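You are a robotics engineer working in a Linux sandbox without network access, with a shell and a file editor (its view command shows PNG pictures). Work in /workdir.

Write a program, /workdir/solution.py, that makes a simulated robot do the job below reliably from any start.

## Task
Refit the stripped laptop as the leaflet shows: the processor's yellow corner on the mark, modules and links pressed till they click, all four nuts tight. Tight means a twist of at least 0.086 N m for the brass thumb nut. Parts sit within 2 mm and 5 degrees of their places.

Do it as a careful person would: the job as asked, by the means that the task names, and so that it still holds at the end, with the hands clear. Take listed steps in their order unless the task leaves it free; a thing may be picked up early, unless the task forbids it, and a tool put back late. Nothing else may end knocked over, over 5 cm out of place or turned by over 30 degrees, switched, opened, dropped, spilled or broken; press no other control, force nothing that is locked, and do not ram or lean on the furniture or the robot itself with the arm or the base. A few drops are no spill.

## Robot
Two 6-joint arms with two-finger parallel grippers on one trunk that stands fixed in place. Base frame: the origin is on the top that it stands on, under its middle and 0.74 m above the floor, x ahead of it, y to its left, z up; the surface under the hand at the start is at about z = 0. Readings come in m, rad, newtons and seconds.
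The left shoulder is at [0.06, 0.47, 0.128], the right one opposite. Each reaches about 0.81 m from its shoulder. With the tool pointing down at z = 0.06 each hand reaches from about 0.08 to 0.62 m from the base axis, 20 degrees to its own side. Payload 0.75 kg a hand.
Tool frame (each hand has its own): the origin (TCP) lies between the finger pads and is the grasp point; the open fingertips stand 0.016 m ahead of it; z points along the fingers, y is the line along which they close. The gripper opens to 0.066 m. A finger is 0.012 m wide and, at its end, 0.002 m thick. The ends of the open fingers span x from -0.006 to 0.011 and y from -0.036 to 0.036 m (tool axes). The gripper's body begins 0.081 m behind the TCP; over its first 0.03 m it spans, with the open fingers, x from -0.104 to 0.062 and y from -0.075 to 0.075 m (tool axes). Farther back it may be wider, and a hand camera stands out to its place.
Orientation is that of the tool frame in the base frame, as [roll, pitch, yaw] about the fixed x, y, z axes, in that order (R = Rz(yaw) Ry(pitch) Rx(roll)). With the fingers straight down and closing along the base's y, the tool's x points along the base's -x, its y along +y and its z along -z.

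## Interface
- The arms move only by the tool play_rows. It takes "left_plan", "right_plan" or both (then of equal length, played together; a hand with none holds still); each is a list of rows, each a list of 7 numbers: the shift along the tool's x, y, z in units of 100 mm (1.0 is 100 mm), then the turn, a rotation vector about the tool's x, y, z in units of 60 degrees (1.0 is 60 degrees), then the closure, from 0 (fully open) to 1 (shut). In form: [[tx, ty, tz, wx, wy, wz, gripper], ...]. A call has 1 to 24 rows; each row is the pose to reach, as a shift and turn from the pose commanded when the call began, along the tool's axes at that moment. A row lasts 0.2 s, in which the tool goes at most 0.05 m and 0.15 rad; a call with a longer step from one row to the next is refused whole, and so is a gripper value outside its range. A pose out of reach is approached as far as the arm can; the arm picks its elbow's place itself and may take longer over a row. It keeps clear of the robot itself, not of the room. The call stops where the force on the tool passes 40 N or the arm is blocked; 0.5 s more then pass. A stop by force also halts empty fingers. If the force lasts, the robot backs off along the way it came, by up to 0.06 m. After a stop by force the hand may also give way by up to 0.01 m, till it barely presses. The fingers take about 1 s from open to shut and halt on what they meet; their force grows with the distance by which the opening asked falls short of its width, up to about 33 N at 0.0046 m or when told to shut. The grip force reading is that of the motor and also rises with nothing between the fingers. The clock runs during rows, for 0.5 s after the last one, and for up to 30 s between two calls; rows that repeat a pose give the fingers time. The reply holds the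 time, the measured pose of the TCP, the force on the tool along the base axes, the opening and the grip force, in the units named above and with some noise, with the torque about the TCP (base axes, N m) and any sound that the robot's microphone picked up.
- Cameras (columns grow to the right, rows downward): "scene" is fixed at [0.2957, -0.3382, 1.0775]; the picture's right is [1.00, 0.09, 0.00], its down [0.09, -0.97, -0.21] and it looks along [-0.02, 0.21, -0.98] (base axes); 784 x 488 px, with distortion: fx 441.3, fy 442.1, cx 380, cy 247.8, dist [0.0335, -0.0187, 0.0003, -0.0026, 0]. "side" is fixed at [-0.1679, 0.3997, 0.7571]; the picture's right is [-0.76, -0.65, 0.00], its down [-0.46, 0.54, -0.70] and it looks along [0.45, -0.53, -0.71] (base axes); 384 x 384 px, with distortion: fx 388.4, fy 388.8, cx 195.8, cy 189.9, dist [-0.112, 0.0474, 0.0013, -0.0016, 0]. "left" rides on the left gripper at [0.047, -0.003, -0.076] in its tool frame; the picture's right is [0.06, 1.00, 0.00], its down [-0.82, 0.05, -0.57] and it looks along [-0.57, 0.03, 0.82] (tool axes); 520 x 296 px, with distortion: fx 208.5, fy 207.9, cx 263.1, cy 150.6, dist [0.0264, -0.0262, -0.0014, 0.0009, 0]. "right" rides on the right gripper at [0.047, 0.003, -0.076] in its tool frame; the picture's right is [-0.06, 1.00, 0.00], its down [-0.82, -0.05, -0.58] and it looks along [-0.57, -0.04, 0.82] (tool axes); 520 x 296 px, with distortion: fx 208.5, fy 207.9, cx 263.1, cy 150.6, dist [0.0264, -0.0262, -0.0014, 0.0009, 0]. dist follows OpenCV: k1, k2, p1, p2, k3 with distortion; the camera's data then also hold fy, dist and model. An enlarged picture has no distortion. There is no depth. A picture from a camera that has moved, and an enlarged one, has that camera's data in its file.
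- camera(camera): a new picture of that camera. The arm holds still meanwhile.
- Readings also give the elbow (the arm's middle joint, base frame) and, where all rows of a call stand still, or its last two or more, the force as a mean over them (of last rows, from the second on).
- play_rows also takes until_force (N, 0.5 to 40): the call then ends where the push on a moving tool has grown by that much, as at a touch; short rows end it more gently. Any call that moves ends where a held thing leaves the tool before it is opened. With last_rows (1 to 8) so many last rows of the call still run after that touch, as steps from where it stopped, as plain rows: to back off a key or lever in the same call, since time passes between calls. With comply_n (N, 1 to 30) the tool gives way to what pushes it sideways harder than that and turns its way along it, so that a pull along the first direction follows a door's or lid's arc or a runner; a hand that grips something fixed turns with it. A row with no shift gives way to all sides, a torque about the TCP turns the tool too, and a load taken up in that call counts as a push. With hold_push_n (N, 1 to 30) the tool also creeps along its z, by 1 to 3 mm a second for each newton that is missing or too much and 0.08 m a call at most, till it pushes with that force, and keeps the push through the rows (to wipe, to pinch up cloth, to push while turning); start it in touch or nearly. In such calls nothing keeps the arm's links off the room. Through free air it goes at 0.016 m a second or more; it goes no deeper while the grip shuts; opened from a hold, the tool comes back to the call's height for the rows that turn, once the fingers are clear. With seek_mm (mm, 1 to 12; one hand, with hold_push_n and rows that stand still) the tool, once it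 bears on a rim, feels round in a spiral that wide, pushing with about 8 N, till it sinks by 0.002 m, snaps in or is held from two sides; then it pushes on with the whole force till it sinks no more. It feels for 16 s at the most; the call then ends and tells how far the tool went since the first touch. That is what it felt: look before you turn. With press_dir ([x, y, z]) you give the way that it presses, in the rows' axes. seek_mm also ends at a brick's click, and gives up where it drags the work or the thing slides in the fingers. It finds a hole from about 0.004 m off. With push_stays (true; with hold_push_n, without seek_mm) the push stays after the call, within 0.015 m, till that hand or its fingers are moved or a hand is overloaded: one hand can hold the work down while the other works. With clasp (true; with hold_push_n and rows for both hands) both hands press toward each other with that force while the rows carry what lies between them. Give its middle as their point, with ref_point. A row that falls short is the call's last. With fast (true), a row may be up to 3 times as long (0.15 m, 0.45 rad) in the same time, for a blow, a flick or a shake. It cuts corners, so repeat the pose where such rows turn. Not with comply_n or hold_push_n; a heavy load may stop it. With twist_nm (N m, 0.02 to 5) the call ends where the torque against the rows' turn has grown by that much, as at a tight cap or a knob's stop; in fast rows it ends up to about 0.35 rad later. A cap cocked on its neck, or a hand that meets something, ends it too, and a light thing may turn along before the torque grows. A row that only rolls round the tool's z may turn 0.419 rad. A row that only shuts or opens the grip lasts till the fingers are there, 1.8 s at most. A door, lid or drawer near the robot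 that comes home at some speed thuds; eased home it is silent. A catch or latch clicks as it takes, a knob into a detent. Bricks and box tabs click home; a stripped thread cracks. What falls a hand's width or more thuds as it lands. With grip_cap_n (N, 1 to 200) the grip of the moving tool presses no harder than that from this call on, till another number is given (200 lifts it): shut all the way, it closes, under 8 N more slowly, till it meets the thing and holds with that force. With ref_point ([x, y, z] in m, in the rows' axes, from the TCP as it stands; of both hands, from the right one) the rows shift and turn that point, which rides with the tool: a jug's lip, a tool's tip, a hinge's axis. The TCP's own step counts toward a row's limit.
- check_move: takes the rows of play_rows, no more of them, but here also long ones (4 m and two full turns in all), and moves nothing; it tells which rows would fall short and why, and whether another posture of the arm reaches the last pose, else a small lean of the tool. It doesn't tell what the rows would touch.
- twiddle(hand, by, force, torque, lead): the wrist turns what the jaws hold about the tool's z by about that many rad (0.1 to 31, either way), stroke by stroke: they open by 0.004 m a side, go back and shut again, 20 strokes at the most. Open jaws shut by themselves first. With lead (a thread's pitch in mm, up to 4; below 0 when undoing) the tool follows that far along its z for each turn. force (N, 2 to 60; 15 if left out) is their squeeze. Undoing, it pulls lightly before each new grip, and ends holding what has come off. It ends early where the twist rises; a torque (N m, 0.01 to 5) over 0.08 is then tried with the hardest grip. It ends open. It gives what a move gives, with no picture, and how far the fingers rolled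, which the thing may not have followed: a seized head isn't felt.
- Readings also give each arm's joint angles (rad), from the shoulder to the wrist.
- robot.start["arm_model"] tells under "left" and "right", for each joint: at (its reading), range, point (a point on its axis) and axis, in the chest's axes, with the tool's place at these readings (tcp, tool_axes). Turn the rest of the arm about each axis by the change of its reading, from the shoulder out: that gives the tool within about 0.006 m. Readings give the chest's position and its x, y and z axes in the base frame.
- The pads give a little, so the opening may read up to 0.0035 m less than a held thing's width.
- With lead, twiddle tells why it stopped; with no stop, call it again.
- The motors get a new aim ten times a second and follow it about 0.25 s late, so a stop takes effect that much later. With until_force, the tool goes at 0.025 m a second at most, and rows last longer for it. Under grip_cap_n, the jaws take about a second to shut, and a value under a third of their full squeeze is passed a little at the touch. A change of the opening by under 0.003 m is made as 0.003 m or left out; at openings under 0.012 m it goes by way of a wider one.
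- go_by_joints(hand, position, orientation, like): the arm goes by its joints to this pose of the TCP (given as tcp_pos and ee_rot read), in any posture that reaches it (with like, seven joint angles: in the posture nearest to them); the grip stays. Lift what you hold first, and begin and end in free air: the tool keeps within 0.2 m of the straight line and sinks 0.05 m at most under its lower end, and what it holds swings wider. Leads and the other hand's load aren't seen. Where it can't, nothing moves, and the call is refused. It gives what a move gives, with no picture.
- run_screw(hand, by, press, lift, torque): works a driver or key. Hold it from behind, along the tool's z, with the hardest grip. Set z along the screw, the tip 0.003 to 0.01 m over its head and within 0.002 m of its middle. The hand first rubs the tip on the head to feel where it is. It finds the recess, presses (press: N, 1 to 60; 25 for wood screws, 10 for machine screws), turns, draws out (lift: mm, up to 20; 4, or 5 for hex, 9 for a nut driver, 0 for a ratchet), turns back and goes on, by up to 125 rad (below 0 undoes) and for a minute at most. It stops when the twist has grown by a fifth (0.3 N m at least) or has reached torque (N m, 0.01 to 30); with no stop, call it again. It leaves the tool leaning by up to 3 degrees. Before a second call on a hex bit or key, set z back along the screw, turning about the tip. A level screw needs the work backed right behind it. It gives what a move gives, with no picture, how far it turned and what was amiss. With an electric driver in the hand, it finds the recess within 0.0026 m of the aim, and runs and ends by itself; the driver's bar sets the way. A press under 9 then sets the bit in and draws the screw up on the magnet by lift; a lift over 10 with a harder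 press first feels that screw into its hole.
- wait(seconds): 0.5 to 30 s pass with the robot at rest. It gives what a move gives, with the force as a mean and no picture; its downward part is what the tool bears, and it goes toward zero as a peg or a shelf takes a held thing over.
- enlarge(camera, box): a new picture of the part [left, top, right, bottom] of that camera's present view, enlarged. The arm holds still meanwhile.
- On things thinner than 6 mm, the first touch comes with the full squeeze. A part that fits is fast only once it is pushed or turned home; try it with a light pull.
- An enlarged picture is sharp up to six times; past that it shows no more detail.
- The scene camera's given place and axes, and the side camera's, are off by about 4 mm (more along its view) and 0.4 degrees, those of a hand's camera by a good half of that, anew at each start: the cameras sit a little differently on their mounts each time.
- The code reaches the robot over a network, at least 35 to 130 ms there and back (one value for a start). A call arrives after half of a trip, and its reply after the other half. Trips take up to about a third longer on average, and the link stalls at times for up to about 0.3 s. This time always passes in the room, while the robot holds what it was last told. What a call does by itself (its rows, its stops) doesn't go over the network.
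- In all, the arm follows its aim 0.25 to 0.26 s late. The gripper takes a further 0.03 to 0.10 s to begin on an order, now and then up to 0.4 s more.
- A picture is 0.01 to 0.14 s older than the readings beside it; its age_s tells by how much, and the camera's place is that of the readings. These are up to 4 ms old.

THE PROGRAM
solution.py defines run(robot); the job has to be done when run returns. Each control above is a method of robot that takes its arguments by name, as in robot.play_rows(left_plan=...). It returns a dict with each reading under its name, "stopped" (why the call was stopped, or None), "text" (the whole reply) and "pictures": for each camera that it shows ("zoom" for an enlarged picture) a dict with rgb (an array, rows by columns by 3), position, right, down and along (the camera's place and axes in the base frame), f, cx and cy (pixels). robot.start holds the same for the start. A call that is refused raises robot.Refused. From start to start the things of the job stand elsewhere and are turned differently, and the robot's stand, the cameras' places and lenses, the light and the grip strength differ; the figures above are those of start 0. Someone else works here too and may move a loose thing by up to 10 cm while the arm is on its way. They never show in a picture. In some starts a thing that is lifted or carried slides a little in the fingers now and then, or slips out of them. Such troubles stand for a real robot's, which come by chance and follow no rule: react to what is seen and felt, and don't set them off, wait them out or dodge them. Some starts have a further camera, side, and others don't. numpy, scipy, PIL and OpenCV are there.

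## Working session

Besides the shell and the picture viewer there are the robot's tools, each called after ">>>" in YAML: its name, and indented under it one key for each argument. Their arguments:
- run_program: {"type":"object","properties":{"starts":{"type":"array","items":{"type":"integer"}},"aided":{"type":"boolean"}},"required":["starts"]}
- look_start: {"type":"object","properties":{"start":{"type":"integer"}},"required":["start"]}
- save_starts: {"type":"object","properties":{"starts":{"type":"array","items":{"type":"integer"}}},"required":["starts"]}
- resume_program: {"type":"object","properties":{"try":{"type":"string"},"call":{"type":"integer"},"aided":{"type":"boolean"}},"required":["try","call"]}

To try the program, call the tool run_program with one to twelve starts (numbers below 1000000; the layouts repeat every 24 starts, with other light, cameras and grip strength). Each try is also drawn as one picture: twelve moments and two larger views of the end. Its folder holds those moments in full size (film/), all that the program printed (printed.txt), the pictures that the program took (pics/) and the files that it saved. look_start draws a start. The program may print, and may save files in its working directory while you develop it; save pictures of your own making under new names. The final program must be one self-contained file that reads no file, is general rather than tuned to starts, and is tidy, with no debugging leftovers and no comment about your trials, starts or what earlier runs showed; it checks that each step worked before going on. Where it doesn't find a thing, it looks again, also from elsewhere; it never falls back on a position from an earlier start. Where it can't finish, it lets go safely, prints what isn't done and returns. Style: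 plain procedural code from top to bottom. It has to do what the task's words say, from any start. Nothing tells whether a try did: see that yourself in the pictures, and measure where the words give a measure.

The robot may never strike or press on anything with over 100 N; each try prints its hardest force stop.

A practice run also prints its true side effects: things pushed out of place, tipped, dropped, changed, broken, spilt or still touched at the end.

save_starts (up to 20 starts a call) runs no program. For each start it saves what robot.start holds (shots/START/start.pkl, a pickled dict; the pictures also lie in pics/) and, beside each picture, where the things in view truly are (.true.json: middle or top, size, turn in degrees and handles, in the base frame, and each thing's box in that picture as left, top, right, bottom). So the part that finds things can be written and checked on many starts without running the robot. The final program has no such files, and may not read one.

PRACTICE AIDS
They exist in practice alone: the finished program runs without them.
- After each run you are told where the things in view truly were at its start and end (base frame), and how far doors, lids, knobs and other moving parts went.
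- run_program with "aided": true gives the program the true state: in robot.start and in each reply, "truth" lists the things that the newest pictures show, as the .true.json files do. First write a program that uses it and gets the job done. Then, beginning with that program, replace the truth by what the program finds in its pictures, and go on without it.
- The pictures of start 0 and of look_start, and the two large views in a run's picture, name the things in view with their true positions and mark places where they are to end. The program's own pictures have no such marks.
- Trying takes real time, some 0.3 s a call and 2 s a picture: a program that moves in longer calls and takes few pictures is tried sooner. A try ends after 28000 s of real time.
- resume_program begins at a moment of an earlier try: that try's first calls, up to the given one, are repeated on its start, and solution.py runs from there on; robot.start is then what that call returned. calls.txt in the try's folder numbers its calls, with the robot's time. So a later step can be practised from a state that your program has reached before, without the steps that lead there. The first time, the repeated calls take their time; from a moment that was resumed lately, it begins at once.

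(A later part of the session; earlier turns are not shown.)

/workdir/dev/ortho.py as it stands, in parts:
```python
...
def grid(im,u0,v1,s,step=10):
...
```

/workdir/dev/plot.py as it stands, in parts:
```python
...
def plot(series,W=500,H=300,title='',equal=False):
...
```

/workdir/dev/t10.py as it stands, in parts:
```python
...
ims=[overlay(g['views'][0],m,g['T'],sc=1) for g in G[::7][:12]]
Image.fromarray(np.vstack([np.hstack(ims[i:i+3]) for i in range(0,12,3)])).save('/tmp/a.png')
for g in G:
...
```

>>> run_program:
  starts: [0,1,2,4,5,6,8,9]
  aided: true

```text
start 0: the program ran to its end; ended at 2737 s after 2123 calls; force stops 0; side effects: none; picture: runs/025_start0/film.png
truly, at the start (base frame, m): blower fan middle [0.394, 0.091, 0.014], turned -90.0 degrees; blue marked speaker middle [0.165, 0.108, 0.01], turned 143.0 degrees; blower fan middle [0.394, -0.373, 0.014], turned -90.0 degrees; red marked speaker middle [0.266, -0.375, 0.014], turned 93.0 degrees; processor middle [0.381, -0.456, 0.017], turned -90.0 degrees; copper heat sink middle [0.464, -0.141, 0.017], turned -90.0 degrees; purple port board middle [0.306, -0.455, 0.02], turned -90.0 degrees; flat battery middle [0.537, 0.234, 0.013], turned -19.0 degrees; memory module middle [0.393, 0.189, 0.018], turned -90.0 degrees; solid state drive middle [0.473, -0.381, 0.019], turned -90.0 degrees; memory module middle [0.331, 0.189, 0.018], turned -90.0 degrees; solid state drive middle [0.473, -0.496, 0.019], turned -90.0 degrees; radio card middle [0.269, 0.189, 0.018], turned -90.0 degrees; yellow link middle [0.192, -0.507, 0.012], turned -85.0 degrees; red link middle [0.315, -0.319, 0.012], turned -92.0 degrees; brass thumb nut middle [0.09, 0.049, 0.005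], turned 67.0 degrees
truly, at the end (base frame, m): blower fan middle [0.373, -0.024, 0.023], turned -90.0 degrees; blue marked speaker middle [0.234, -0.01, 0.023], turned -90.0 degrees; blower fan middle [0.373, -0.264, 0.023], turned -90.0 degrees; red marked speaker middle [0.233, -0.278, 0.023], turned -90.0 degrees; processor middle [0.368, -0.143, 0.025], turned -90.0 degrees; copper heat sink middle [0.379, -0.144, 0.026], turned -90.0 degrees; purple port board middle [0.316, -0.273, 0.022], turned -90.0 degrees; flat battery middle [0.242, -0.144, 0.023], turned -90.0 degrees; memory module middle [0.317, -0.184, 0.025], turned -91.0 degrees; solid state drive middle [0.321, -0.025, 0.027], turned -91.0 degrees; memory module middle [0.317, -0.104, 0.025], turned -91.0 degrees; solid state drive middle [0.283, -0.025, 0.027], turned -91.0 degrees; radio card middle [0.274, -0.264, 0.025], turned -90.0 degrees; yellow link middle [0.315, -0.24, 0.027], turned -90.0 degrees; red link middle [0.277, -0.144, 0.027], turned -91.0 degrees; brass thumb nut middle [0.236, -0.043, 0.034], turned -73.0 degrees
All parts are fitted.

start 1: the program ran to its end; ended at 2696 s after 2093 calls; force stops 2, the hardest at 43 N; side effects: none; picture: runs/025_start1/film.png
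truly, at the start (base frame, m): blower fan middle [0.394, 0.191, 0.014], turned -90.0 degrees; blue marked speaker middle [0.191, 0.225, 0.014], turned -165.0 degrees; blower fan middle [0.396, -0.469, 0.014], turned -78.0 degrees; red marked speaker middle [0.228, -0.259, 0.014], turned 44.0 degrees; processor middle [0.381, -0.356, 0.017], turned -90.0 degrees; copper heat sink middle [0.464, -0.041, 0.017], turned -90.0 degrees; purple port board middle [0.306, -0.355, 0.02], turned -90.0 degrees; flat battery middle [0.474, 0.259, 0.015], turned -90.0 degrees; memory module middle [0.393, 0.289, 0.018], turned -90.0 degrees; solid state drive middle [0.473, -0.281, 0.019], turned -90.0 degrees; memory module middle [0.331, 0.289, 0.018], turned -90.0 degrees; solid state drive middle [0.473, -0.396, 0.019], turned -90.0 degrees; radio card middle [0.269, 0.289, 0.018], turned -90.0 degrees; yellow link middle [0.227, -0.416, 0.012], turned 119.0 degrees; red link middle [0.331, -0.448, 0.012], turned -146.0 degrees; brass thumb nut middle [0.082, 0.247, 0.005], turned -156.0 degrees
truly, at the end (base frame, m): blower fan middle [0.375, 0.078, 0.023], turned -90.0 degrees; blue marked speaker middle [0.236, 0.092, 0.023], turned -90.0 degrees; blower fan middle [0.373, -0.161, 0.023], turned -90.0 degrees; red marked speaker middle [0.234, -0.175, 0.023], turned -90.0 degrees; processor middle [0.369, -0.041, 0.025], turned -90.0 degrees; copper heat sink middle [0.38, -0.042, 0.026], turned -90.0 degrees; purple port board middle [0.316, -0.17, 0.022], turned -91.0 degrees; flat battery middle [0.243, -0.041, 0.023], turned -90.0 degrees; memory module middle [0.318, -0.081, 0.025], turned -90.0 degrees; solid state drive middle [0.322, 0.078, 0.027], turned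 -90.0 degrees; memory module middle [0.318, -0.001, 0.025], turned -90.0 degrees; solid state drive middle [0.284, 0.078, 0.027], turned -90.0 degrees; radio card middle [0.275, -0.161, 0.025], turned -91.0 degrees; yellow link middle [0.316, -0.137, 0.027], turned -90.0 degrees; red link middle [0.278, -0.041, 0.027], turned -90.0 degrees; brass thumb nut middle [0.237, 0.06, 0.034], turned -154.0 degrees
All parts are fitted.

start 2: the program ran to its end; ended at 1093 s after 811 calls; force stops 0; side effects: none; picture: runs/025_start2/film.png
truly, at the start (base frame, m): blower fan middle [0.394, 0.191, 0.014], turned -90.0 degrees; blue marked speaker middle [0.164, 0.263, 0.011], turned 89.0 degrees; blower fan middle [0.394, -0.273, 0.014], turned -90.0 degrees; red marked speaker middle [0.189, -0.253, 0.014], turned 88.0 degrees; processor middle [0.381, -0.356, 0.017], turned -90.0 degrees; copper heat sink middle [0.464, -0.041, 0.017], turned -90.0 degrees; purple port board middle [0.306, -0.355, 0.02], turned -90.0 degrees; flat battery middle [0.474, 0.259, 0.015], turned -90.0 degrees; memory module middle [0.393, 0.289, 0.018], turned -90.0 degrees; solid state drive middle [0.473, -0.281, 0.019], turned -90.0 degrees; memory module middle [0.331, 0.289, 0.018], turned -90.0 degrees; solid state drive middle [0.472, -0.396, 0.019], turned -91.0 degrees; radio card middle [0.269, 0.289, 0.018], turned -90.0 degrees; yellow link middle [0.497, -0.418, 0.012], turned 68.0 degrees; red link middle [0.223, -0.446, 0.012], turned 151.0 degrees; brass thumb nut middle [0.177, 0.212, 0.007], turned -92.0 degrees
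truly, at the end (base frame, m): blower fan middle [0.373, 0.079, 0.023], turned -90.0 degrees; blue marked speaker middle [0.233, 0.093, 0.023], turned -90.0 degrees; blower fan middle [0.372, -0.162, 0.023], turned -90.0 degrees; red marked speaker middle [0.233, -0.175, 0.023], turned -90.0 degrees; processor middle [0.367, -0.041, 0.025], turned -90.0 degrees; copper heat sink middle [0.379, -0.042, 0.027], turned -90.0 degrees; purple port board middle [0.314, -0.171, 0.022], turned -90.0 degrees; flat battery middle [0.474, 0.259, 0.015], turned -90.0 degrees; memory module middle [0.393, 0.289, 0.018], turned -90.0 degrees; solid state drive middle [0.473, -0.281, 0.019], turned -90.0 degrees; memory module middle [0.331, 0.289, 0.018], turned -90.0 degrees; solid state drive middle [0.472, -0.396, 0.019], turned -91.0 degrees; radio card middle [0.269, 0.289, 0.018], turned -90.0 degrees; yellow link middle [0.497, -0.418, 0.012], turned 68.0 degrees; red link middle [0.223, -0.446, 0.012], turned 151.0 degrees; brass thumb nut middle [0.351, 0.002, 0.027], turned -11.0 degrees
Not done: nut, radio card, drive, drive, memory module, memory module, battery, nut, nut, red link, yellow link

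start 4: the program ran to its end; ended at 864 s after 885 calls; force stops 1, the hardest at 40 N; side effects: none; picture: runs/025_start4/film.png
truly, at the start (base frame, m): blower fan middle [0.394, 0.191, 0.014], turned -90.0 degrees; blue marked speaker middle [0.154, 0.281, 0.01], turned 98.0 degrees; blower fan middle [0.394, -0.273, 0.014], turned -90.0 degrees; red marked speaker middle [0.02, -0.187, 0.006], turned 84.0 degrees; processor middle [0.381, -0.356, 0.017], turned -90.0 degrees; copper heat sink middle [0.464, -0.041, 0.017], turned -90.0 degrees; purple port board middle [0.306, -0.355, 0.02], turned -90.0 degrees; flat battery middle [0.535, 0.286, 0.013], turned -173.0 degrees; memory module middle [0.393, 0.289, 0.018], turned -90.0 degrees; solid state drive middle [0.473, -0.281, 0.019], turned -90.0 degrees; memory module middle [0.331, 0.289, 0.018], turned -90.0 degrees; solid state drive middle [0.473, -0.396, 0.019], turned -90.0 degrees; radio card middle [0.269, 0.289, 0.018], turned -90.0 degrees; yellow link middle [0.314, -0.45, 0.012], turned 170.0 degrees; red link middle [0.418, -0.447, 0.012], turned -155.0 degrees; brass thumb nut middle [0.202, 0.175, 0.013], turned -113.0 degrees
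truly, at the end (base frame, m): blower fan middle [0.394, 0.191, 0.014], turned -90.0 degrees; blue marked speaker middle [0.235, -0.181, 0.029], turned -90.0 degrees; blower fan middle [0.395, -0.273, 0.014], turned -90.0 degrees; red marked speaker middle [0.02, -0.187, 0.006], turned 84.0 degrees; processor middle [0.381, -0.356, 0.017], turned -90.0 degrees; copper heat sink middle [0.464, -0.041, 0.017], turned -90.0 degrees; purple port board middle [0.306, -0.355, 0.02], turned -90.0 degrees; flat battery middle [0.535, 0.286, 0.013], turned -173.0 degrees; memory module middle [0.393, 0.289, 0.018], turned -90.0 degrees; solid state drive middle [0.473, -0.281, 0.019], turned -90.0 degrees; memory module middle [0.331, 0.289, 0.018], turned -90.0 degrees; solid state drive middle [0.473, -0.396, 0.019], turned -90.0 degrees; radio card middle [0.269, 0.289, 0.018], turned -90.0 degrees; yellow link middle [0.314, -0.45, 0.012], turned 170.0 degrees; brass thumb nut middle [0.202, 0.175, 0.013], turned -113.0 degrees; brass thumb nut middle [0.06, 0.111, 0.005], turned -13.0 degrees
Not done: red speaker, fan, fan, port board, processor, heat sink, nut, nut, radio card, drive, drive, memory module, memory module, battery, nut, nut, red link, yellow link

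start 5: the program ran to its end; ended at 2898 s after 2147 calls; force stops 0; side effects: none; picture: runs/025_start5/film.png
truly, at the start (base frame, m): blower fan middle [0.448, 0.193, 0.014], turned -146.0 degrees; blue marked speaker middle [0.293, 0.177, 0.014], turned -90.0 degrees; blower fan middle [0.309, -0.489, 0.011], turned 175.0 degrees; red marked speaker middle [0.238, -0.25, 0.014], turned -64.0 degrees; processor middle [0.381, -0.356, 0.017], turned -90.0 degrees; copper heat sink middle [0.464, -0.041, 0.017], turned -90.0 degrees; purple port board middle [0.306, -0.355, 0.02], turned -90.0 degrees; flat battery middle [0.542, 0.301, 0.013], turned -169.0 degrees; memory module middle [0.393, 0.289, 0.018], turned -90.0 degrees; solid state drive middle [0.473, -0.281, 0.019], turned -90.0 degrees; memory module middle [0.331, 0.289, 0.018], turned -90.0 degrees; solid state drive middle [0.473, -0.396, 0.019], turned -90.0 degrees; radio card middle [0.269, 0.289, 0.018], turned -90.0 degrees; yellow link middle [0.214, -0.404, 0.012], turned 112.0 degrees; red link middle [0.538, -0.466, 0.004], turned 132.0 degrees; brass thumb nut middle [0.07, 0.15, 0.005], turned 121.0 degrees
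truly, at the end (base frame, m): blower fan middle [0.372, 0.08, 0.023], turned -90.0 degrees; blue marked speaker middle [0.233, 0.093, 0.023], turned -90.0 degrees; blower fan middle [0.371, -0.16, 0.023], turned -90.0 degrees; red marked speaker middle [0.232, -0.174, 0.023], turned -90.0 degrees; processor middle [0.367, -0.04, 0.025], turned -90.0 degrees; copper heat sink middle [0.378, -0.042, 0.026], turned -90.0 degrees; purple port board middle [0.314, -0.169, 0.022], turned -91.0 degrees; flat battery middle [0.24, -0.04, 0.023], turned -90.0 degrees; memory module middle [0.315, -0.081, 0.025], turned -90.0 degrees; solid state drive middle [0.32, 0.078, 0.027], turned -91.0 degrees; memory module middle [0.316, -0.001, 0.025], turned -90.0 degrees; solid state drive middle [0.282, 0.079, 0.027], turned -90.0 degrees; radio card middle [0.273, -0.16, 0.025], turned -91.0 degrees; yellow link middle [0.314, -0.137, 0.027], turned -84.0 degrees; red link middle [0.275, -0.04, 0.027], turned -91.0 degrees; brass thumb nut middle [0.234, -0.141, 0.034], turned 25.0 degrees
All parts are fitted.

start 6: the program ran to its end; ended at 2642 s after 1977 calls; force stops 0; side effects: none; picture: runs/025_start6/film.png
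truly, at the start (base frame, m): blower fan middle [0.394, 0.141, 0.014], turned -90.0 degrees; blue marked speaker middle [0.085, 0.193, 0.006], turned -21.0 degrees; blower fan middle [0.539, -0.406, 0.011], turned 177.0 degrees; red marked speaker middle [0.293, -0.309, 0.014], turned -90.0 degrees; processor middle [0.381, -0.406, 0.017], turned -90.0 degrees; copper heat sink middle [0.464, -0.091, 0.017], turned -90.0 degrees; purple port board middle [0.306, -0.405, 0.02], turned -90.0 degrees; flat battery middle [0.474, 0.209, 0.015], turned -90.0 degrees; memory module middle [0.393, 0.239, 0.018], turned -90.0 degrees; solid state drive middle [0.473, -0.331, 0.019], turned -90.0 degrees; memory module middle [0.331, 0.239, 0.018], turned -90.0 degrees; solid state drive middle [0.473, -0.446, 0.019], turned -90.0 degrees; radio card middle [0.269, 0.239, 0.018], turned -90.0 degrees; yellow link middle [0.424, -0.292, 0.012], turned -96.0 degrees; red link middle [0.219, -0.454, 0.012], turned -159.0 degrees; brass thumb nut middle [0.203, 0.239, 0.013], turned 65.0 degrees
truly, at the end (base frame, m): blower fan middle [0.373, 0.03, 0.023], turned -90.0 degrees; blue marked speaker middle [0.234, 0.045, 0.023], turned -90.0 degrees; blower fan middle [0.372, -0.21, 0.023], turned -90.0 degrees; red marked speaker middle [0.232, -0.223, 0.023], turned -90.0 degrees; copper heat sink middle [0.378, -0.09, 0.026], turned -90.0 degrees; purple port board middle [0.314, -0.218, 0.022], turned -91.0 degrees; flat battery middle [0.241, -0.089, 0.023], turned -90.0 degrees; memory module middle [0.315, -0.13, 0.025], turned -91.0 degrees; solid state drive middle [0.32, 0.029, 0.027], turned -91.0 degrees; memory module middle [0.316, -0.05, 0.025], turned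 -90.0 degrees; solid state drive middle [0.282, 0.03, 0.027], turned -90.0 degrees; radio card middle [0.273, -0.209, 0.025], turned -89.0 degrees; yellow link middle [0.314, -0.186, 0.027], turned -91.0 degrees; red link middle [0.276, -0.089, 0.027], turned -90.0 degrees; brass thumb nut middle [0.235, 0.012, 0.034], turned 116.0 degrees; brass thumb nut middle [0.351, -0.057, 0.034], turned 75.0 degrees
All parts are fitted.

start 8: the program ran to its end; ended at 2898 s after 2140 calls; force stops 0; side effects: none; picture: runs/025_start8/film.png
truly, at the start (base frame, m): blower fan middle [0.394, 0.141, 0.014], turned -90.0 degrees; blue marked speaker middle [0.293, 0.127, 0.014], turned -90.0 degrees; blower fan middle [0.336, -0.543, 0.011], turned 40.0 degrees; red marked speaker middle [0.293, -0.308, 0.014], turned -90.0 degrees; processor middle [0.381, -0.406, 0.017], turned -90.0 degrees; copper heat sink middle [0.464, -0.091, 0.017], turned -90.0 degrees; purple port board middle [0.306, -0.405, 0.02], turned -90.0 degrees; flat battery middle [0.474, 0.209, 0.015], turned -90.0 degrees; memory module middle [0.393, 0.239, 0.018], turned -90.0 degrees; solid state drive middle [0.473, -0.331, 0.019], turned -90.0 degrees; memory module middle [0.331, 0.239, 0.018], turned -90.0 degrees; solid state drive middle [0.473, -0.446, 0.019], turned -90.0 degrees; radio card middle [0.269, 0.239, 0.018], turned -90.0 degrees; yellow link middle [0.436, -0.509, 0.012], turned 81.0 degrees; red link middle [0.29, -0.45, 0.012], turned -117.0 degrees; brass thumb nut middle [0.128, 0.05, 0.005], turned 160.0 degrees
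truly, at the end (base frame, m): blower fan middle [0.372, 0.028, 0.023], turned -90.0 degrees; blue marked speaker middle [0.234, 0.042, 0.023], turned -90.0 degrees; blower fan middle [0.372, -0.212, 0.023], turned -90.0 degrees; red marked speaker middle [0.232, -0.226, 0.023], turned -90.0 degrees; processor middle [0.367, -0.092, 0.025], turned -90.0 degrees; copper heat sink middle [0.378, -0.093, 0.026], turned -90.0 degrees; purple port board middle [0.314, -0.221, 0.022], turned -90.0 degrees; flat battery middle [0.241, -0.092, 0.023], turned -90.0 degrees; memory module middle [0.316, -0.132, 0.025], turned -91.0 degrees; solid state drive middle [0.32, 0.027, 0.027], turned -90.0 degrees; memory module middle [0.316, -0.052, 0.025], turned -91.0 degrees; solid state drive middle [0.282, 0.027, 0.027], turned -90.0 degrees; radio card middle [0.273, -0.212, 0.025], turned -90.0 degrees; yellow link middle [0.314, -0.188, 0.027], turned -90.0 degrees; red link middle [0.276, -0.092, 0.027], turned -90.0 degrees; brass thumb nut middle [0.235, 0.009, 0.034], turned 45.0 degrees
All parts are fitted.

start 9: the program ran to its end; ended at 1402 s after 955 calls; force stops 0; side effects: none; picture: runs/025_start9/film.png
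truly, at the start (base frame, m): blower fan middle [0.394, 0.191, 0.014], turned -90.0 degrees; blue marked speaker middle [0.093, 0.257, 0.006], turned 132.0 degrees; blower fan middle [0.373, -0.251, 0.014], turned 160.0 degrees; red marked speaker middle [0.099, -0.031, 0.006], turned 80.0 degrees; processor middle [0.381, -0.356, 0.017], turned -90.0 degrees; copper heat sink middle [0.464, -0.041, 0.017], turned -90.0 degrees; purple port board middle [0.306, -0.355, 0.02], turned -90.0 degrees; flat battery middle [0.531, 0.291, 0.013], turned 3.0 degrees; memory module middle [0.393, 0.289, 0.018], turned -90.0 degrees; solid state drive middle [0.473, -0.281, 0.019], turned -90.0 degrees; memory module middle [0.331, 0.289, 0.018], turned -90.0 degrees; solid state drive middle [0.473, -0.396, 0.019], turned -90.0 degrees; radio card middle [0.269, 0.289, 0.018], turned -90.0 degrees; yellow link middle [0.377, -0.45, 0.012], turned -21.0 degrees; red link middle [0.192, -0.399, 0.012], turned 36.0 degrees; brass thumb nut middle [0.178, 0.153, 0.007], turned 89.0 degrees
truly, at the end (base frame, m): blower fan middle [0.373, 0.08, 0.023], turned -90.0 degrees; blue marked speaker middle [0.233, 0.092, 0.023], turned -90.0 degrees; blower fan middle [0.374, -0.161, 0.023], turned -90.0 degrees; red marked speaker middle [0.235, -0.175, 0.023], turned -89.0 degrees; processor middle [0.368, -0.04, 0.025], turned -90.0 degrees; copper heat sink middle [0.38, -0.041, 0.027], turned -90.0 degrees; purple port board middle [0.316, -0.17, 0.022], turned -90.0 degrees; flat battery middle [0.533, 0.29, 0.013], turned 3.0 degrees; memory module middle [0.393, 0.289, 0.018], turned -90.0 degrees; solid state drive middle [0.473, -0.281, 0.019], turned -90.0 degrees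; memory module middle [0.331, 0.289, 0.018], turned -90.0 degrees; solid state drive middle [0.473, -0.396, 0.019], turned -90.0 degrees; radio card middle [0.269, 0.289, 0.018], turned -90.0 degrees; yellow link middle [0.377, -0.45, 0.012], turned -21.0 degrees; red link middle [0.192, -0.399, 0.012], turned 36.0 degrees; brass thumb nut middle [0.353, -0.073, 0.034], turned 52.0 degrees
Not done: nut, nut, radio card, drive, drive, memory module, memory module, battery, nut, nut, red link, yellow link
```

```bash
cd /workdir; pkill -f "sleep 120"; awk 'NR%3==2{print $3,$7}' /tmp/mon.txt | sort -n | tail -2; tail -3 /tmp/mon.txt; cat runs/025_start0/ramp.txt | cut -c1-110 | head -120
```

```text
1280 2704
1321 2663
 02:24:19 up  6:03,  0 users,  load average: 0.66, 0.35, 0.39
Terminated                 sleep 120
02:24:26
== nut 0 q6 -2.497885474155992 twist -0.13  67.0 tilt 0
591 dq -12.1 lead 24.1 twist 0.01 Fz 0.17 open 13.0 grip 33.2  67.0 tilt 0 []
593 dq -5.9 lead 29.9 twist 0.05 Fz -0.31 open 13.0 grip 33.0  []
594 dq -1.8 lead 37.8 twist 0.08 Fz -0.81 open 13.0 grip 33.0  []
595 dq 21.2 lead 26.8 twist 0.07 Fz -0.28 open 13.0 grip 33.0  []
596 dq 22.4 lead 37.6 twist 0.09 Fz -1.1 open 13.0 grip 33.2  67.0 tilt 0 []
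598 dq 42.0 lead 30.0 twist 0.07 Fz -0.98 open 13.0 grip 33.1  []
599 dq 54.7 lead 29.3 twist 0.08 Fz -3.67 open 13.0 grip 33.1  []
600 dq 65.0 lead 31.0 twist 0.08 Fz -1.31 open 13.0 grip 32.8  []
601 dq 85.6 lead 22.4 twist 0.03 Fz -1.41 open 13.0 grip 32.9  67.0 tilt 0 []
603 dq 86.4 lead 33.6 twist 0.08 Fz -1.15 open 13.0 grip 32.7  []
604 dq 106.1 lead 25.9 twist 0.09 Fz -1.28 open 13.0 grip 32.2  []
605 dq 105.6 lead 38.4 twist 0.09 Fz -0.52 open 13.0 grip 33.4  []
606 dq 123.1 lead 32.9 twist 0.12 Fz -1.44 open 13.0 grip 33.0  67.0 tilt 0 []
608 dq 140.8 lead 27.2 twist 0.09 Fz -1.07 open 13.0 grip 33.2  []
609 dq 147.9 lead 32.1 twist 0.08 Fz -0.39 open 13.0 grip 33.3  []
610 dq 159.0 lead 33.0 twist 0.11 Fz -3.03 open 13.0 grip 33.0  []
611 dq 169.0 lead 35.0 twist 0.16 Fz -2.95 open 13.0 grip 33.3  67.0 tilt 0 []
613 dq 182.9 lead 33.1 twist 0.11 Fz -3.63 open 13.0 grip 32.6  []
614 dq 195.2 lead 32.8 twist 0.09 Fz 3.6 open 13.0 grip 32.9  []
615 dq 212.8 lead 27.2 twist 0.11 Fz -2.11 open 13.0 grip 32.8  []
616 dq 216.2 lead 35.8 twist 0.09 Fz -2.77 open 13.0 grip 32.9  67.0 tilt 0 []
618 dq 227.2 lead 36.8 twist 0.09 Fz -3.3 open 13.0 grip 33.0  []
619 dq 236.0 lead 40.0 twist 0.1 Fz -3.45 open 13.0 grip 32.9  []
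620 dq 248.8 lead 39.2 twist 0.1 Fz -0.26 open 13.0 grip 33.7  []
621 dq 261.3 lead 38.7 twist 0.11 Fz -0.52 open 13.0 grip 32.4  67.0 tilt 0 []
623 dq 279.5 lead 32.5 twist 0.12 Fz -1.34 open 13.0 grip 33.5  []
624 dq 288.3 lead 35.7 twist 0.07 Fz 1.11 open 13.0 grip 32.7  []
625 dq 305.7 lead 30.3 twist 0.06 Fz -0.03 open 13.0 grip 32.8  []
626 dq 315.4 lead 32.6 twist 0.11 Fz -2.49 open 13.0 grip 33.3  67.0 tilt 0 []
628 dq 323.6 lead 36.4 twist 0.11 Fz -2.98 open 13.0 grip 33.3  []
629 dq 333.6 lead 38.4 twist 0.15 Fz -2.91 open 13.0 grip 32.8  []
630 dq 343.6 lead 40.4 twist 0.2 Fz 1.08 open 13.0 grip 33.4  []
631 dq 365.9 lead 30.1 twist 0.14 Fz -0.21 open 13.0 grip 32.7  67.0 tilt 0 []
633 dq 368.1 lead 39.9 twist 0.09 Fz -0.44 open 13.0 grip 33.4  []
634 dq 383.2 lead 36.8 twist 0.14 Fz -2.36 open 13.0 grip 32.8  []
635 dq 399.4 lead 32.6 twist 0.14 Fz -0.88 open 13.0 grip 33.0  []
end  67.0 tilt 0
== nut 0 q6 -2.0252754327892415 twist -0.19  67.0 tilt 0
639 dq -19.0 lead 31.0 twist 0.0 Fz -2.96 open 13.0 grip 33.0  67.0 tilt 0 []
641 dq -17.0 lead 41.0 twist 0.08 Fz 3.87 open 13.0 grip 32.7  []
642 dq -4.9 lead 40.9 twist 0.1 Fz -2.97 open 13.0 grip 33.0  []
643 dq 2.1 lead 45.9 twist 0.09 Fz 2.52 open 13.0 grip 32.8  []
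644 dq 14.4 lead 45.6 twist 0.14 Fz -3.57 open 13.0 grip 32.8  67.0 tilt 0 []
646 dq 21.1 lead 50.9 twist 0.1 Fz -0.97 open 13.0 grip 32.8  []
647 dq 39.6 lead 44.4 twist 0.1 Fz -0.95 open 13.0 grip 33.0  []
648 dq 43.8 lead 52.2 twist 0.13 Fz -0.6 open 13.0 grip 32.6  []
649 dq 65.4 lead 42.6 twist 0.13 Fz -1.72 open 13.0 grip 33.1  67.0 tilt 0 []
651 dq 68.5 lead 51.5 twist 0.14 Fz -0.19 open 13.0 grip 33.5  []
652 dq 82.1 lead 49.9 twist 0.12 Fz -1.3 open 13.0 grip 33.3  []
653 dq 89.1 lead 54.9 twist 0.11 Fz -3.46 open 13.0 grip 33.1  []
654 dq 103.8 lead 52.2 twist 0.15 Fz -2.56 open 13.0 grip 32.9  67.0 tilt 0 []
656 dq 113.0 lead 55.0 twist 0.21 Fz -0.78 open 13.0 grip 33.0  []
657 dq 133.8 lead 46.2 twist 0.14 Fz -1.65 open 13.0 grip 33.1  []
658 dq 142.5 lead 49.5 twist 0.2 Fz -0.74 open 13.0 grip 33.2  []
659 dq 150.5 lead 53.5 twist 0.19 Fz -0.71 open 13.0 grip 32.9  67.0 tilt 0 []
661 dq 163.7 lead 52.3 twist 0.18 Fz -3.19 open 13.0 grip 33.0  []
662 dq 175.8 lead 52.2 twist 0.18 Fz -3.31 open 13.0 grip 32.8  []
663 dq 187.9 lead 52.1 twist 0.19 Fz -3.92 open 13.0 grip 33.1  []
664 dq 192.4 lead 59.6 twist 0.19 Fz -0.46 open 13.0 grip 32.7  67.0 tilt 0 []
666 dq 211.2 lead 52.8 twist 0.18 Fz -0.32 open 13.0 grip 33.2  []
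667 dq 216.7 lead 59.3 twist 0.2 Fz -0.43 open 13.0 grip 33.5  []
668 dq 229.8 lead 58.2 twist 0.24 Fz -0.57 open 13.0 grip 33.0  []
end  67.0 tilt 0
== nut 1 q6 2.388782576075498 twist -0.05  67.0 tilt 0
851 dq -6.7 lead 18.7 twist 0.07 Fz -1.29 open 13.2 grip 32.9  67.0 tilt 0 []
853 dq 6.8 lead 17.2 twist 0.09 Fz -1.05 open 13.2 grip 33.3  []
854 dq 7.2 lead 28.8 twist 0.22 Fz -1.53 open 13.2 grip 32.9  []
855 dq 9.6 lead 38.4 twist 0.29 Fz -1.69 open 13.2 grip 32.9  []
856 dq 17.6 lead 42.4 twist 0.26 Fz -1.47 open 13.2 grip 33.1  67.0 tilt 0 []
end  67.0 tilt 0
-- back
859 dq 0.3 lead 30.0 twist 0.2 Fz -0.47 open 13.2 grip 32.5  67.0 tilt 0 []
861 dq 1.0 lead 17.4 twist 0.09 Fz 1.81 open 13.2 grip 32.1  []
862 dq -4.9 lead 11.2 twist 0.02 Fz -1.23 open 13.2 grip 33.2  []
863 dq -12.6 lead 7.0 twist 0.0 Fz -1.49 open 13.2 grip 33.1  []
864 dq -15.8 lead -1.8 twist 0.03 Fz -1.19 open 13.2 grip 33.3  67.0 tilt 0 []
866 dq -35.3 lead 5.7 twist -0.01 Fz -2.05 open 13.0 grip 33.2  []
867 dq -41.3 lead -0.3 twist -0.1 Fz -1.79 open 13.0 grip 32.7  []
868 dq -47.9 lead -5.7 twist -0.06 Fz -1.95 open 13.0 grip 33.1  []
869 dq -64.7 lead -0.9 twist -0.03 Fz -1.67 open 13.0 grip 32.7  67.0 tilt 0 []
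871 dq -69.3 lead -8.3 twist -0.08 Fz -1.59 open 13.0 grip 33.1  []
872 dq -94.4 lead 4.8 twist -0.06 Fz -2.02 open 13.0 grip 33.1  []
873 dq -100.8 lead -0.8 twist -0.05 Fz -1.36 open 13.0 grip 32.9  []
874 dq -115.3 lead 1.7 twist -0.04 Fz -2.0 open 13.0 grip 33.0  67.0 tilt 0 []
876 dq -131.7 lead 6.1 twist -0.06 Fz -2.1 open 13.0 grip 33.5  []
877 dq -134.1 lead -3.5 twist -0.08 Fz -1.68 open 13.0 grip 32.7  []
878 dq -149.0 lead -0.6 twist -0.05 Fz -1.84 open 13.0 grip 32.9  []
879 dq -154.9 lead -6.7 twist -0.05 Fz -1.27 open 13.0 grip 32.8  67.0 tilt 0 []
881 dq -171.0 lead -2.6 twist -0.11 Fz -0.9 open 13.0 grip 33.3  []
882 dq -186.5 lead 0.8 twist -0.06 Fz -0.8 open 13.0 grip 32.9  []
883 dq -191.9 lead -5.7 twist -0.06 Fz -0.96 open 13.0 grip 33.3  []
884 dq -216.8 lead 7.2 twist -0.06 Fz -1.2 open 13.0 grip 32.7  67.0 tilt 0 []
end  67.0 tilt 0
-- again
887 dq 5.4 lead 16.8 twist 0.04 Fz 0.79 open 13.0 grip 32.8  67.0 tilt 0 []
889 dq 17.0 lead 20.2 twist 0.06 Fz 0.21 open 13.0 grip 33.7  []
890 dq 35.9 lead 16.3 twist 0.04 Fz 2.66 open 13.0 grip 33.4  []
891 dq 51.8 lead 15.4 twist 0.05 Fz 1.74 open 13.0 grip 33.3  []
892 dq 55.7 lead 26.5 twist 0.09 Fz 0.35 open 13.0 grip 33.3  67.0 tilt 0 []
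894 dq 77.4 lead 19.8 twist 0.06 Fz 0.54 open 13.0 grip 32.8  []
895 dq 88.5 lead 23.7 twist 0.07 Fz 0.54 open 13.0 grip 33.3  []
896 dq 108.1 lead 19.1 twist 0.09 Fz 4.21 open 13.0 grip 33.1  []
897 dq 120.7 lead 21.5 twist 0.05 Fz 0.59 open 13.0 grip 33.2  67.0 tilt 0 []
899 dq 132.8 lead 24.4 twist 0.06 Fz 0.0 open 13.0 grip 33.5  []
900 dq 154.6 lead 17.6 twist 0.05 Fz 0.57 open 13.0 grip 32.9  []
901 dq 160.5 lead 26.7 twist 0.14 Fz -0.02 open 13.0 grip 32.4  []
902 dq 169.5 lead 32.7 twist 0.19 Fz -0.39 open 13.0 grip 33.3  67.0 tilt 0 []
904 dq 181.7 lead 35.5 twist 0.2 Fz 3.93 open 13.0 grip 33.2  []
905 dq 190.5 lead 41.7 twist 0.24 Fz -0.74 open 13.0 grip 33.0  []
end  67.0 tilt 0
== nut 2 q6 1.994826797929118 twist -0.13  67.0 tilt 0
1495 dq -3.5 lead 15.5 twist 0.02 Fz -2.05 open 13.0 grip 33.4  67.0 tilt 0 []
1497 dq -1.6 lead 25.6 twist 0.07 Fz -1.69 open 13.0 grip 32.7  []
1498 dq 13.8 lead 22.2 twist 0.06 Fz -0.74 open 13.0 grip 33.2  []
1499 dq 22.9 lead 25.1 twist 0.06 Fz -0.88 open 13.0 grip 32.8  []
1500 dq 32.7 lead 27.3 twist 0.03 Fz -1.28 open 13.0 grip 32.9  67.0 tilt 0 []
1502 dq 48.0 lead 24.0 twist 0.05 Fz -1.42 open 13.0 grip 32.7  []
1503 dq 63.8 lead 20.2 twist 0.06 Fz -1.29 open 13.0 grip 32.5  []
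1504 dq 69.0 lead 27.0 twist 0.07 Fz -1.27 open 13.0 grip 33.3  []
```

```bash
cd /workdir && python dev/s.py 25 | awk '/^[a-z]/{name=$0; next} { if ($0 ~ /BAD/ || $0 !~ /take 1\/0 spotF 0/ || $0 ~ /lower [0-9][0-9]/ && name !~ /nut/ || $0 ~ /F[3-9][0-9]$/) print name, $0}' | sed 's/  */ /g' | cut -c1-130; grep -h WIDTH runs/025_start*/log.txt | awk '{printf "%.1f %.1f %.1f; ", $4,$5,$7}'
```

```text
red speaker 0 025:1 OK [137.6 -75.7 17.7 h-0.0 t0.7] 73s n110 take 1/0 spotF 1 lower 2 push 0 F8
red speaker 0 025:4 BAD 669s n147 take 9/0 spotF 1 lower 50 push 0 F10
red speaker 0 025:8 OK [137.7 -75.7 17.3 h-0.0 t1.2] 238s n111 take 4/0 spotF 0 lower 20 push 0 F12
heat sink 0 025:2 OK [0.7 62.2 17.9 h-0.3 t0.4] 94s n323 take 1/1 spotF 0 lower 4 push 0 F7
nut 0 025:0 OK [33.4 46.0 29.4 h0.1 t0.1] 440s n391 take 2/0 spotF 0 lower 12 push 0 F13
nut 0 025:2 OK [33.2 46.2 29.5 h0.3 t0.6] 386s n417 take 2/0 spotF 0 lower 11 push 0 F10
nut 0 025:5 OK [32.9 45.5 29.9 h0.0 t0.3] 519s n390 take 2/0 spotF 0 lower 12 push 0 F14
nut 0 025:9 BAD 953s n391 take 2/1 spotF 0 lower 26 push 0 F14
nut 1 025:0 OK [-33.2 46.0 29.8 h0.0 t0.3] 370s n678 take 2/0 spotF 0 lower 10 push 0 F12
nut 1 025:1 OK [-33.1 46.4 29.6 h-0.1 t0.2] 464s n690 take 2/0 spotF 0 lower 11 push 0 F10
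nut 1 025:2 BAD 215s n652 take 2/0 spotF 0 lower 8 push 0 F11
nut 1 025:5 OK [-33.1 46.1 29.6 h-0.2 t0.3] 467s n734 take 2/0 spotF 0 lower 10 push 0 F11
nut 1 025:6 OK [-32.9 46.0 29.2 h-0.1 t0.3] 463s n582 take 2/0 spotF 0 lower 11 push 0 F10
nut 1 025:8 OK [-33.2 46.0 29.9 h0.0 t0.2] 400s n830 take 2/0 spotF 0 lower 10 push 0 F11
radio card 0 025:6 OK [120.0 -31.1 23.0 h0.9 t0.3] 111s n885 take 2/0 spotF 0 lower 5 push 0 F9
radio card 0 025:8 OK [119.8 -30.8 23.5 h-0.2 t0.5] 94s n1078 take 2/0 spotF 0 lower 4 push 0 F11
drive 0 025:8 OK [-118.8 15.1 22.6 h-0.1 t0.6] 146s n1153 take 2/0 spotF 0 lower 5 push 4 F18
drive 1 025:1 OK [-119.1 -23.2 23.2 h-0.0 t0.4] 191s n1166 take 2/0 spotF 0 lower 8 push 22 F33
memory module 0 025:5 OK [-40.0 11.2 23.1 h0.3 t0.9] 160s n1250 take 3/0 spotF 0 lower 8 push 3 F19
nut 2 025:0 OK [101.4 -69.6 30.6 h0.0 t0.3] 429s n1328 take 2/0 spotF 0 lower 11 push 0 F11
nut 2 025:1 OK [101.0 -70.0 29.6 h-0.1 t0.5] 356s n1519 take 2/0 spotF 0 lower 10 push 0 F11
nut 2 025:5 OK [100.8 -70.6 30.0 h-0.1 t0.3] 407s n1523 take 2/0 spotF 0 lower 10 push 0 F14
nut 2 025:6 OK [100.7 -69.9 30.3 h-0.2 t0.5] 447s n1282 take 2/0 spotF 0 lower 11 push 0 F15
nut 2 025:8 OK [100.9 -69.9 30.4 h0.0 t0.4] 382s n1523 take 2/0 spotF 0 lower 10 push 0 F15
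nut 3 025:0 OK [-101.5 -70.3 30.9 h-0.2 t0.3] 375s n1609 take 2/0 spotF 0 lower 10 push 0 F9
nut 3 025:1 OK [-100.9 -69.9 30.5 h0.2 t0.2] 373s n1735 take 2/0 spotF 0 lower 10 push 0 F12
nut 3 025:8 OK [-101.5 -70.3 30.4 h-0.2 t0.4] 394s n1742 take 2/0 spotF 0 lower 10 push 0 F12
red link 0 025:6 OK [0.0 -28.9 22.1 h0.1 t1.7] 132s n1760 take 2/0 spotF 0 lower 5 push 2 F16
red link 0 025:8 OK [-0.2 -29.1 22.1 h0.2 t1.2] 112s n1978 take 2/0 spotF 0 lower 5 push 2 F15
yellow link 0 025:0 OK [96.0 10.1 22.7 h-0.0 t1.4] 159s n1935 take 2/2 spotF 0 lower 7 push 2 F18
29.9 28.8 -0.3; 24.8 24.2 0.3; 24.8 28.8 -2.2; 29.9 28.7 -0.9; 24.8 23.8 0.3; 24.8 29.0 -1.8; 29.9 28.8 0.0; 29.9 29.0 -0.2; 24.8 24.4 -0.5; 24.8 28.7 -2.8; 24.8 23.8 0.6; 24.8 28.7 -1.7; 29.9 36.2 -1.9; 24.8 23.7 0.5; 24.8 28.8 -1.1; 29.9 28.8 -0.6; 24.8 24.0 -1.1; 24.8 28.8 -0.8; 29.9 28.9 -0.7; 
```

```bash
cd /workdir && cat > dev/t55.py <<'EOF'
import sys,glob,re,numpy as np
import matplotlib; matplotlib.use("Agg")
import matplotlib.pyplot as plt
ds=[d for d in sorted(glob.glob("/workdir/runs/025_start*")) if open(d+"/ramp.txt").read()]
fig,ax=plt.subplots(len(ds),4,figsize=(18,2.1*len(ds)),squeeze=False)
for i,d in enumerate(ds):
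    base=None; first={}
    for l in open(d+"/ramp.txt"):
        if l.startswith("=="):
            w=l.split(); n=int(w[2]); base=float(w[4]); xs,ys=[],[]; first.setdefault(n,base)
        elif l.startswith("--"): base=last; xs,ys=[],[]
        elif l.startswith("end"):
            ax[i,n].plot(xs,ys,".-",lw=.6); ax[i,n].set_title(f"{d[-7:]} nut{n}",fontsize=8); ax[i,n].grid(True)
        else:
            w=l.split(); last=base+float(w[2])/1000; xs.append(last); ys.append(float(w[6]))
            if "crack" in l: print(d,l)
plt.tight_layout(); plt.savefig("/tmp/a.png",dpi=80)
EOF
python dev/t55.py
```

```text
Traceback (most recent call last):
  File "/workdir/dev/t55.py", line 2, in <module>
    import matplotlib; matplotlib.use("Agg")
    ^^^^^^^^^^^^^^^^^
ModuleNotFoundError: No module named 'matplotlib'
```

View /tmp/a.png

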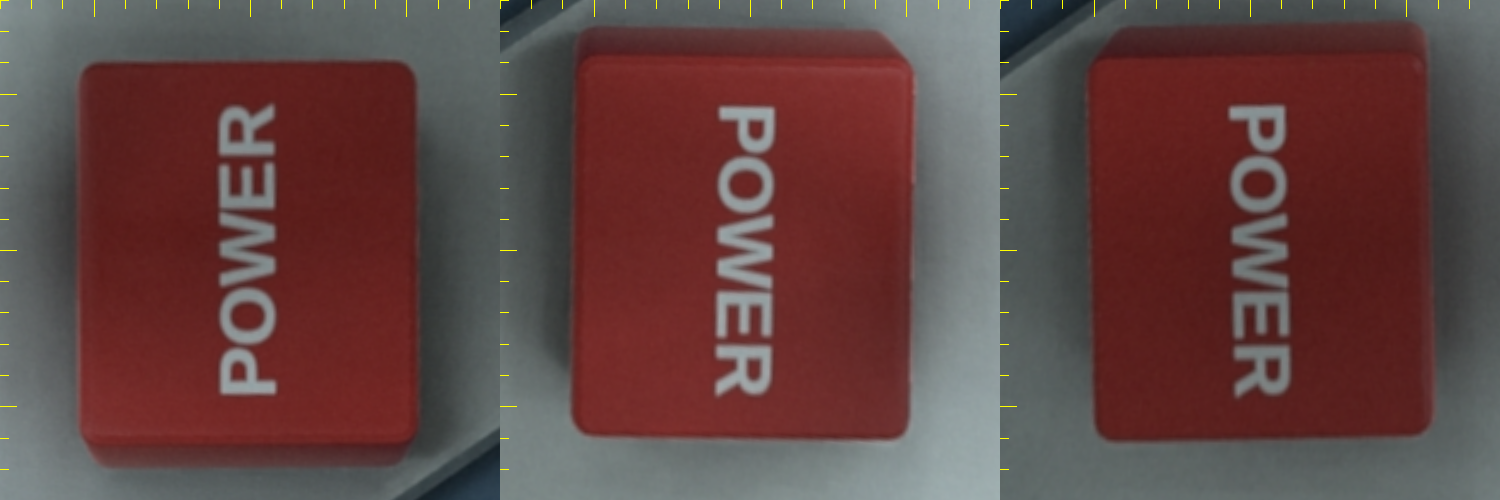

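```bash
cd /workdir && cat > dev/t55.py <<'EOF'
import sys,glob,re,numpy as np,cv2
ds=[d for d in sorted(glob.glob(f"/workdir/runs/{int(sys.argv[1]):03d}_start*")) if open(d+"/ramp.txt").read()]
W,H=400,170; im=np.full((H*len(ds),W*4,3),255,"u1")
for i,d in enumerate(ds):
    S={}
    for l in open(d+"/ramp.txt"):
        if l.startswith("=="):
            w=l.split(); n=int(w[2]); base=float(w[4]); seg=[]; S.setdefault(n,[]).append(seg)
        elif l.startswith("--"): base=last; seg=[]; S[n].append(seg)
        elif not l.startswith("end"):
            w=l.split(); last=base+float(w[2])/1000; seg.append((last,float(w[6])))
            if "crack" in l: print(d,l)
    for n,segs in S.items():
        x0=min(p[0] for s in segs[-3:] for p in s); sub=im[i*H:(i+1)*H,n*W:(n+1)*W]
        f=lambda x,y:(int(10+(x-x0)*220),int(H-40-y*260))
        for y in (0,0.1,0.2,0.3,0.4): cv2.line(sub,f(x0,y),f(x0+1.7,y),(200,200,200) if y else (0,0,0))
        for x in np.arange(0,1.8,0.5): cv2.line(sub,f(x0+x,-0.1),f(x0+x,0.45),(200,200,200))
        for k,s in enumerate(segs): cv2.polylines(sub,[np.array([f(*p) for p in s])],False,[(255,0,0),(0,0,255),(0,150,0)][k%3],1,cv2.LINE_AA)
        cv2.putText(sub,f"{d[-7:]} nut{n} x0={x0:.2f} n={len(segs)}",(120,14),0,0.45,(0,0,0))
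cv2.imwrite("/tmp/a.png",im)
EOF
python dev/t55.py 25
```

```text
(no output)
```

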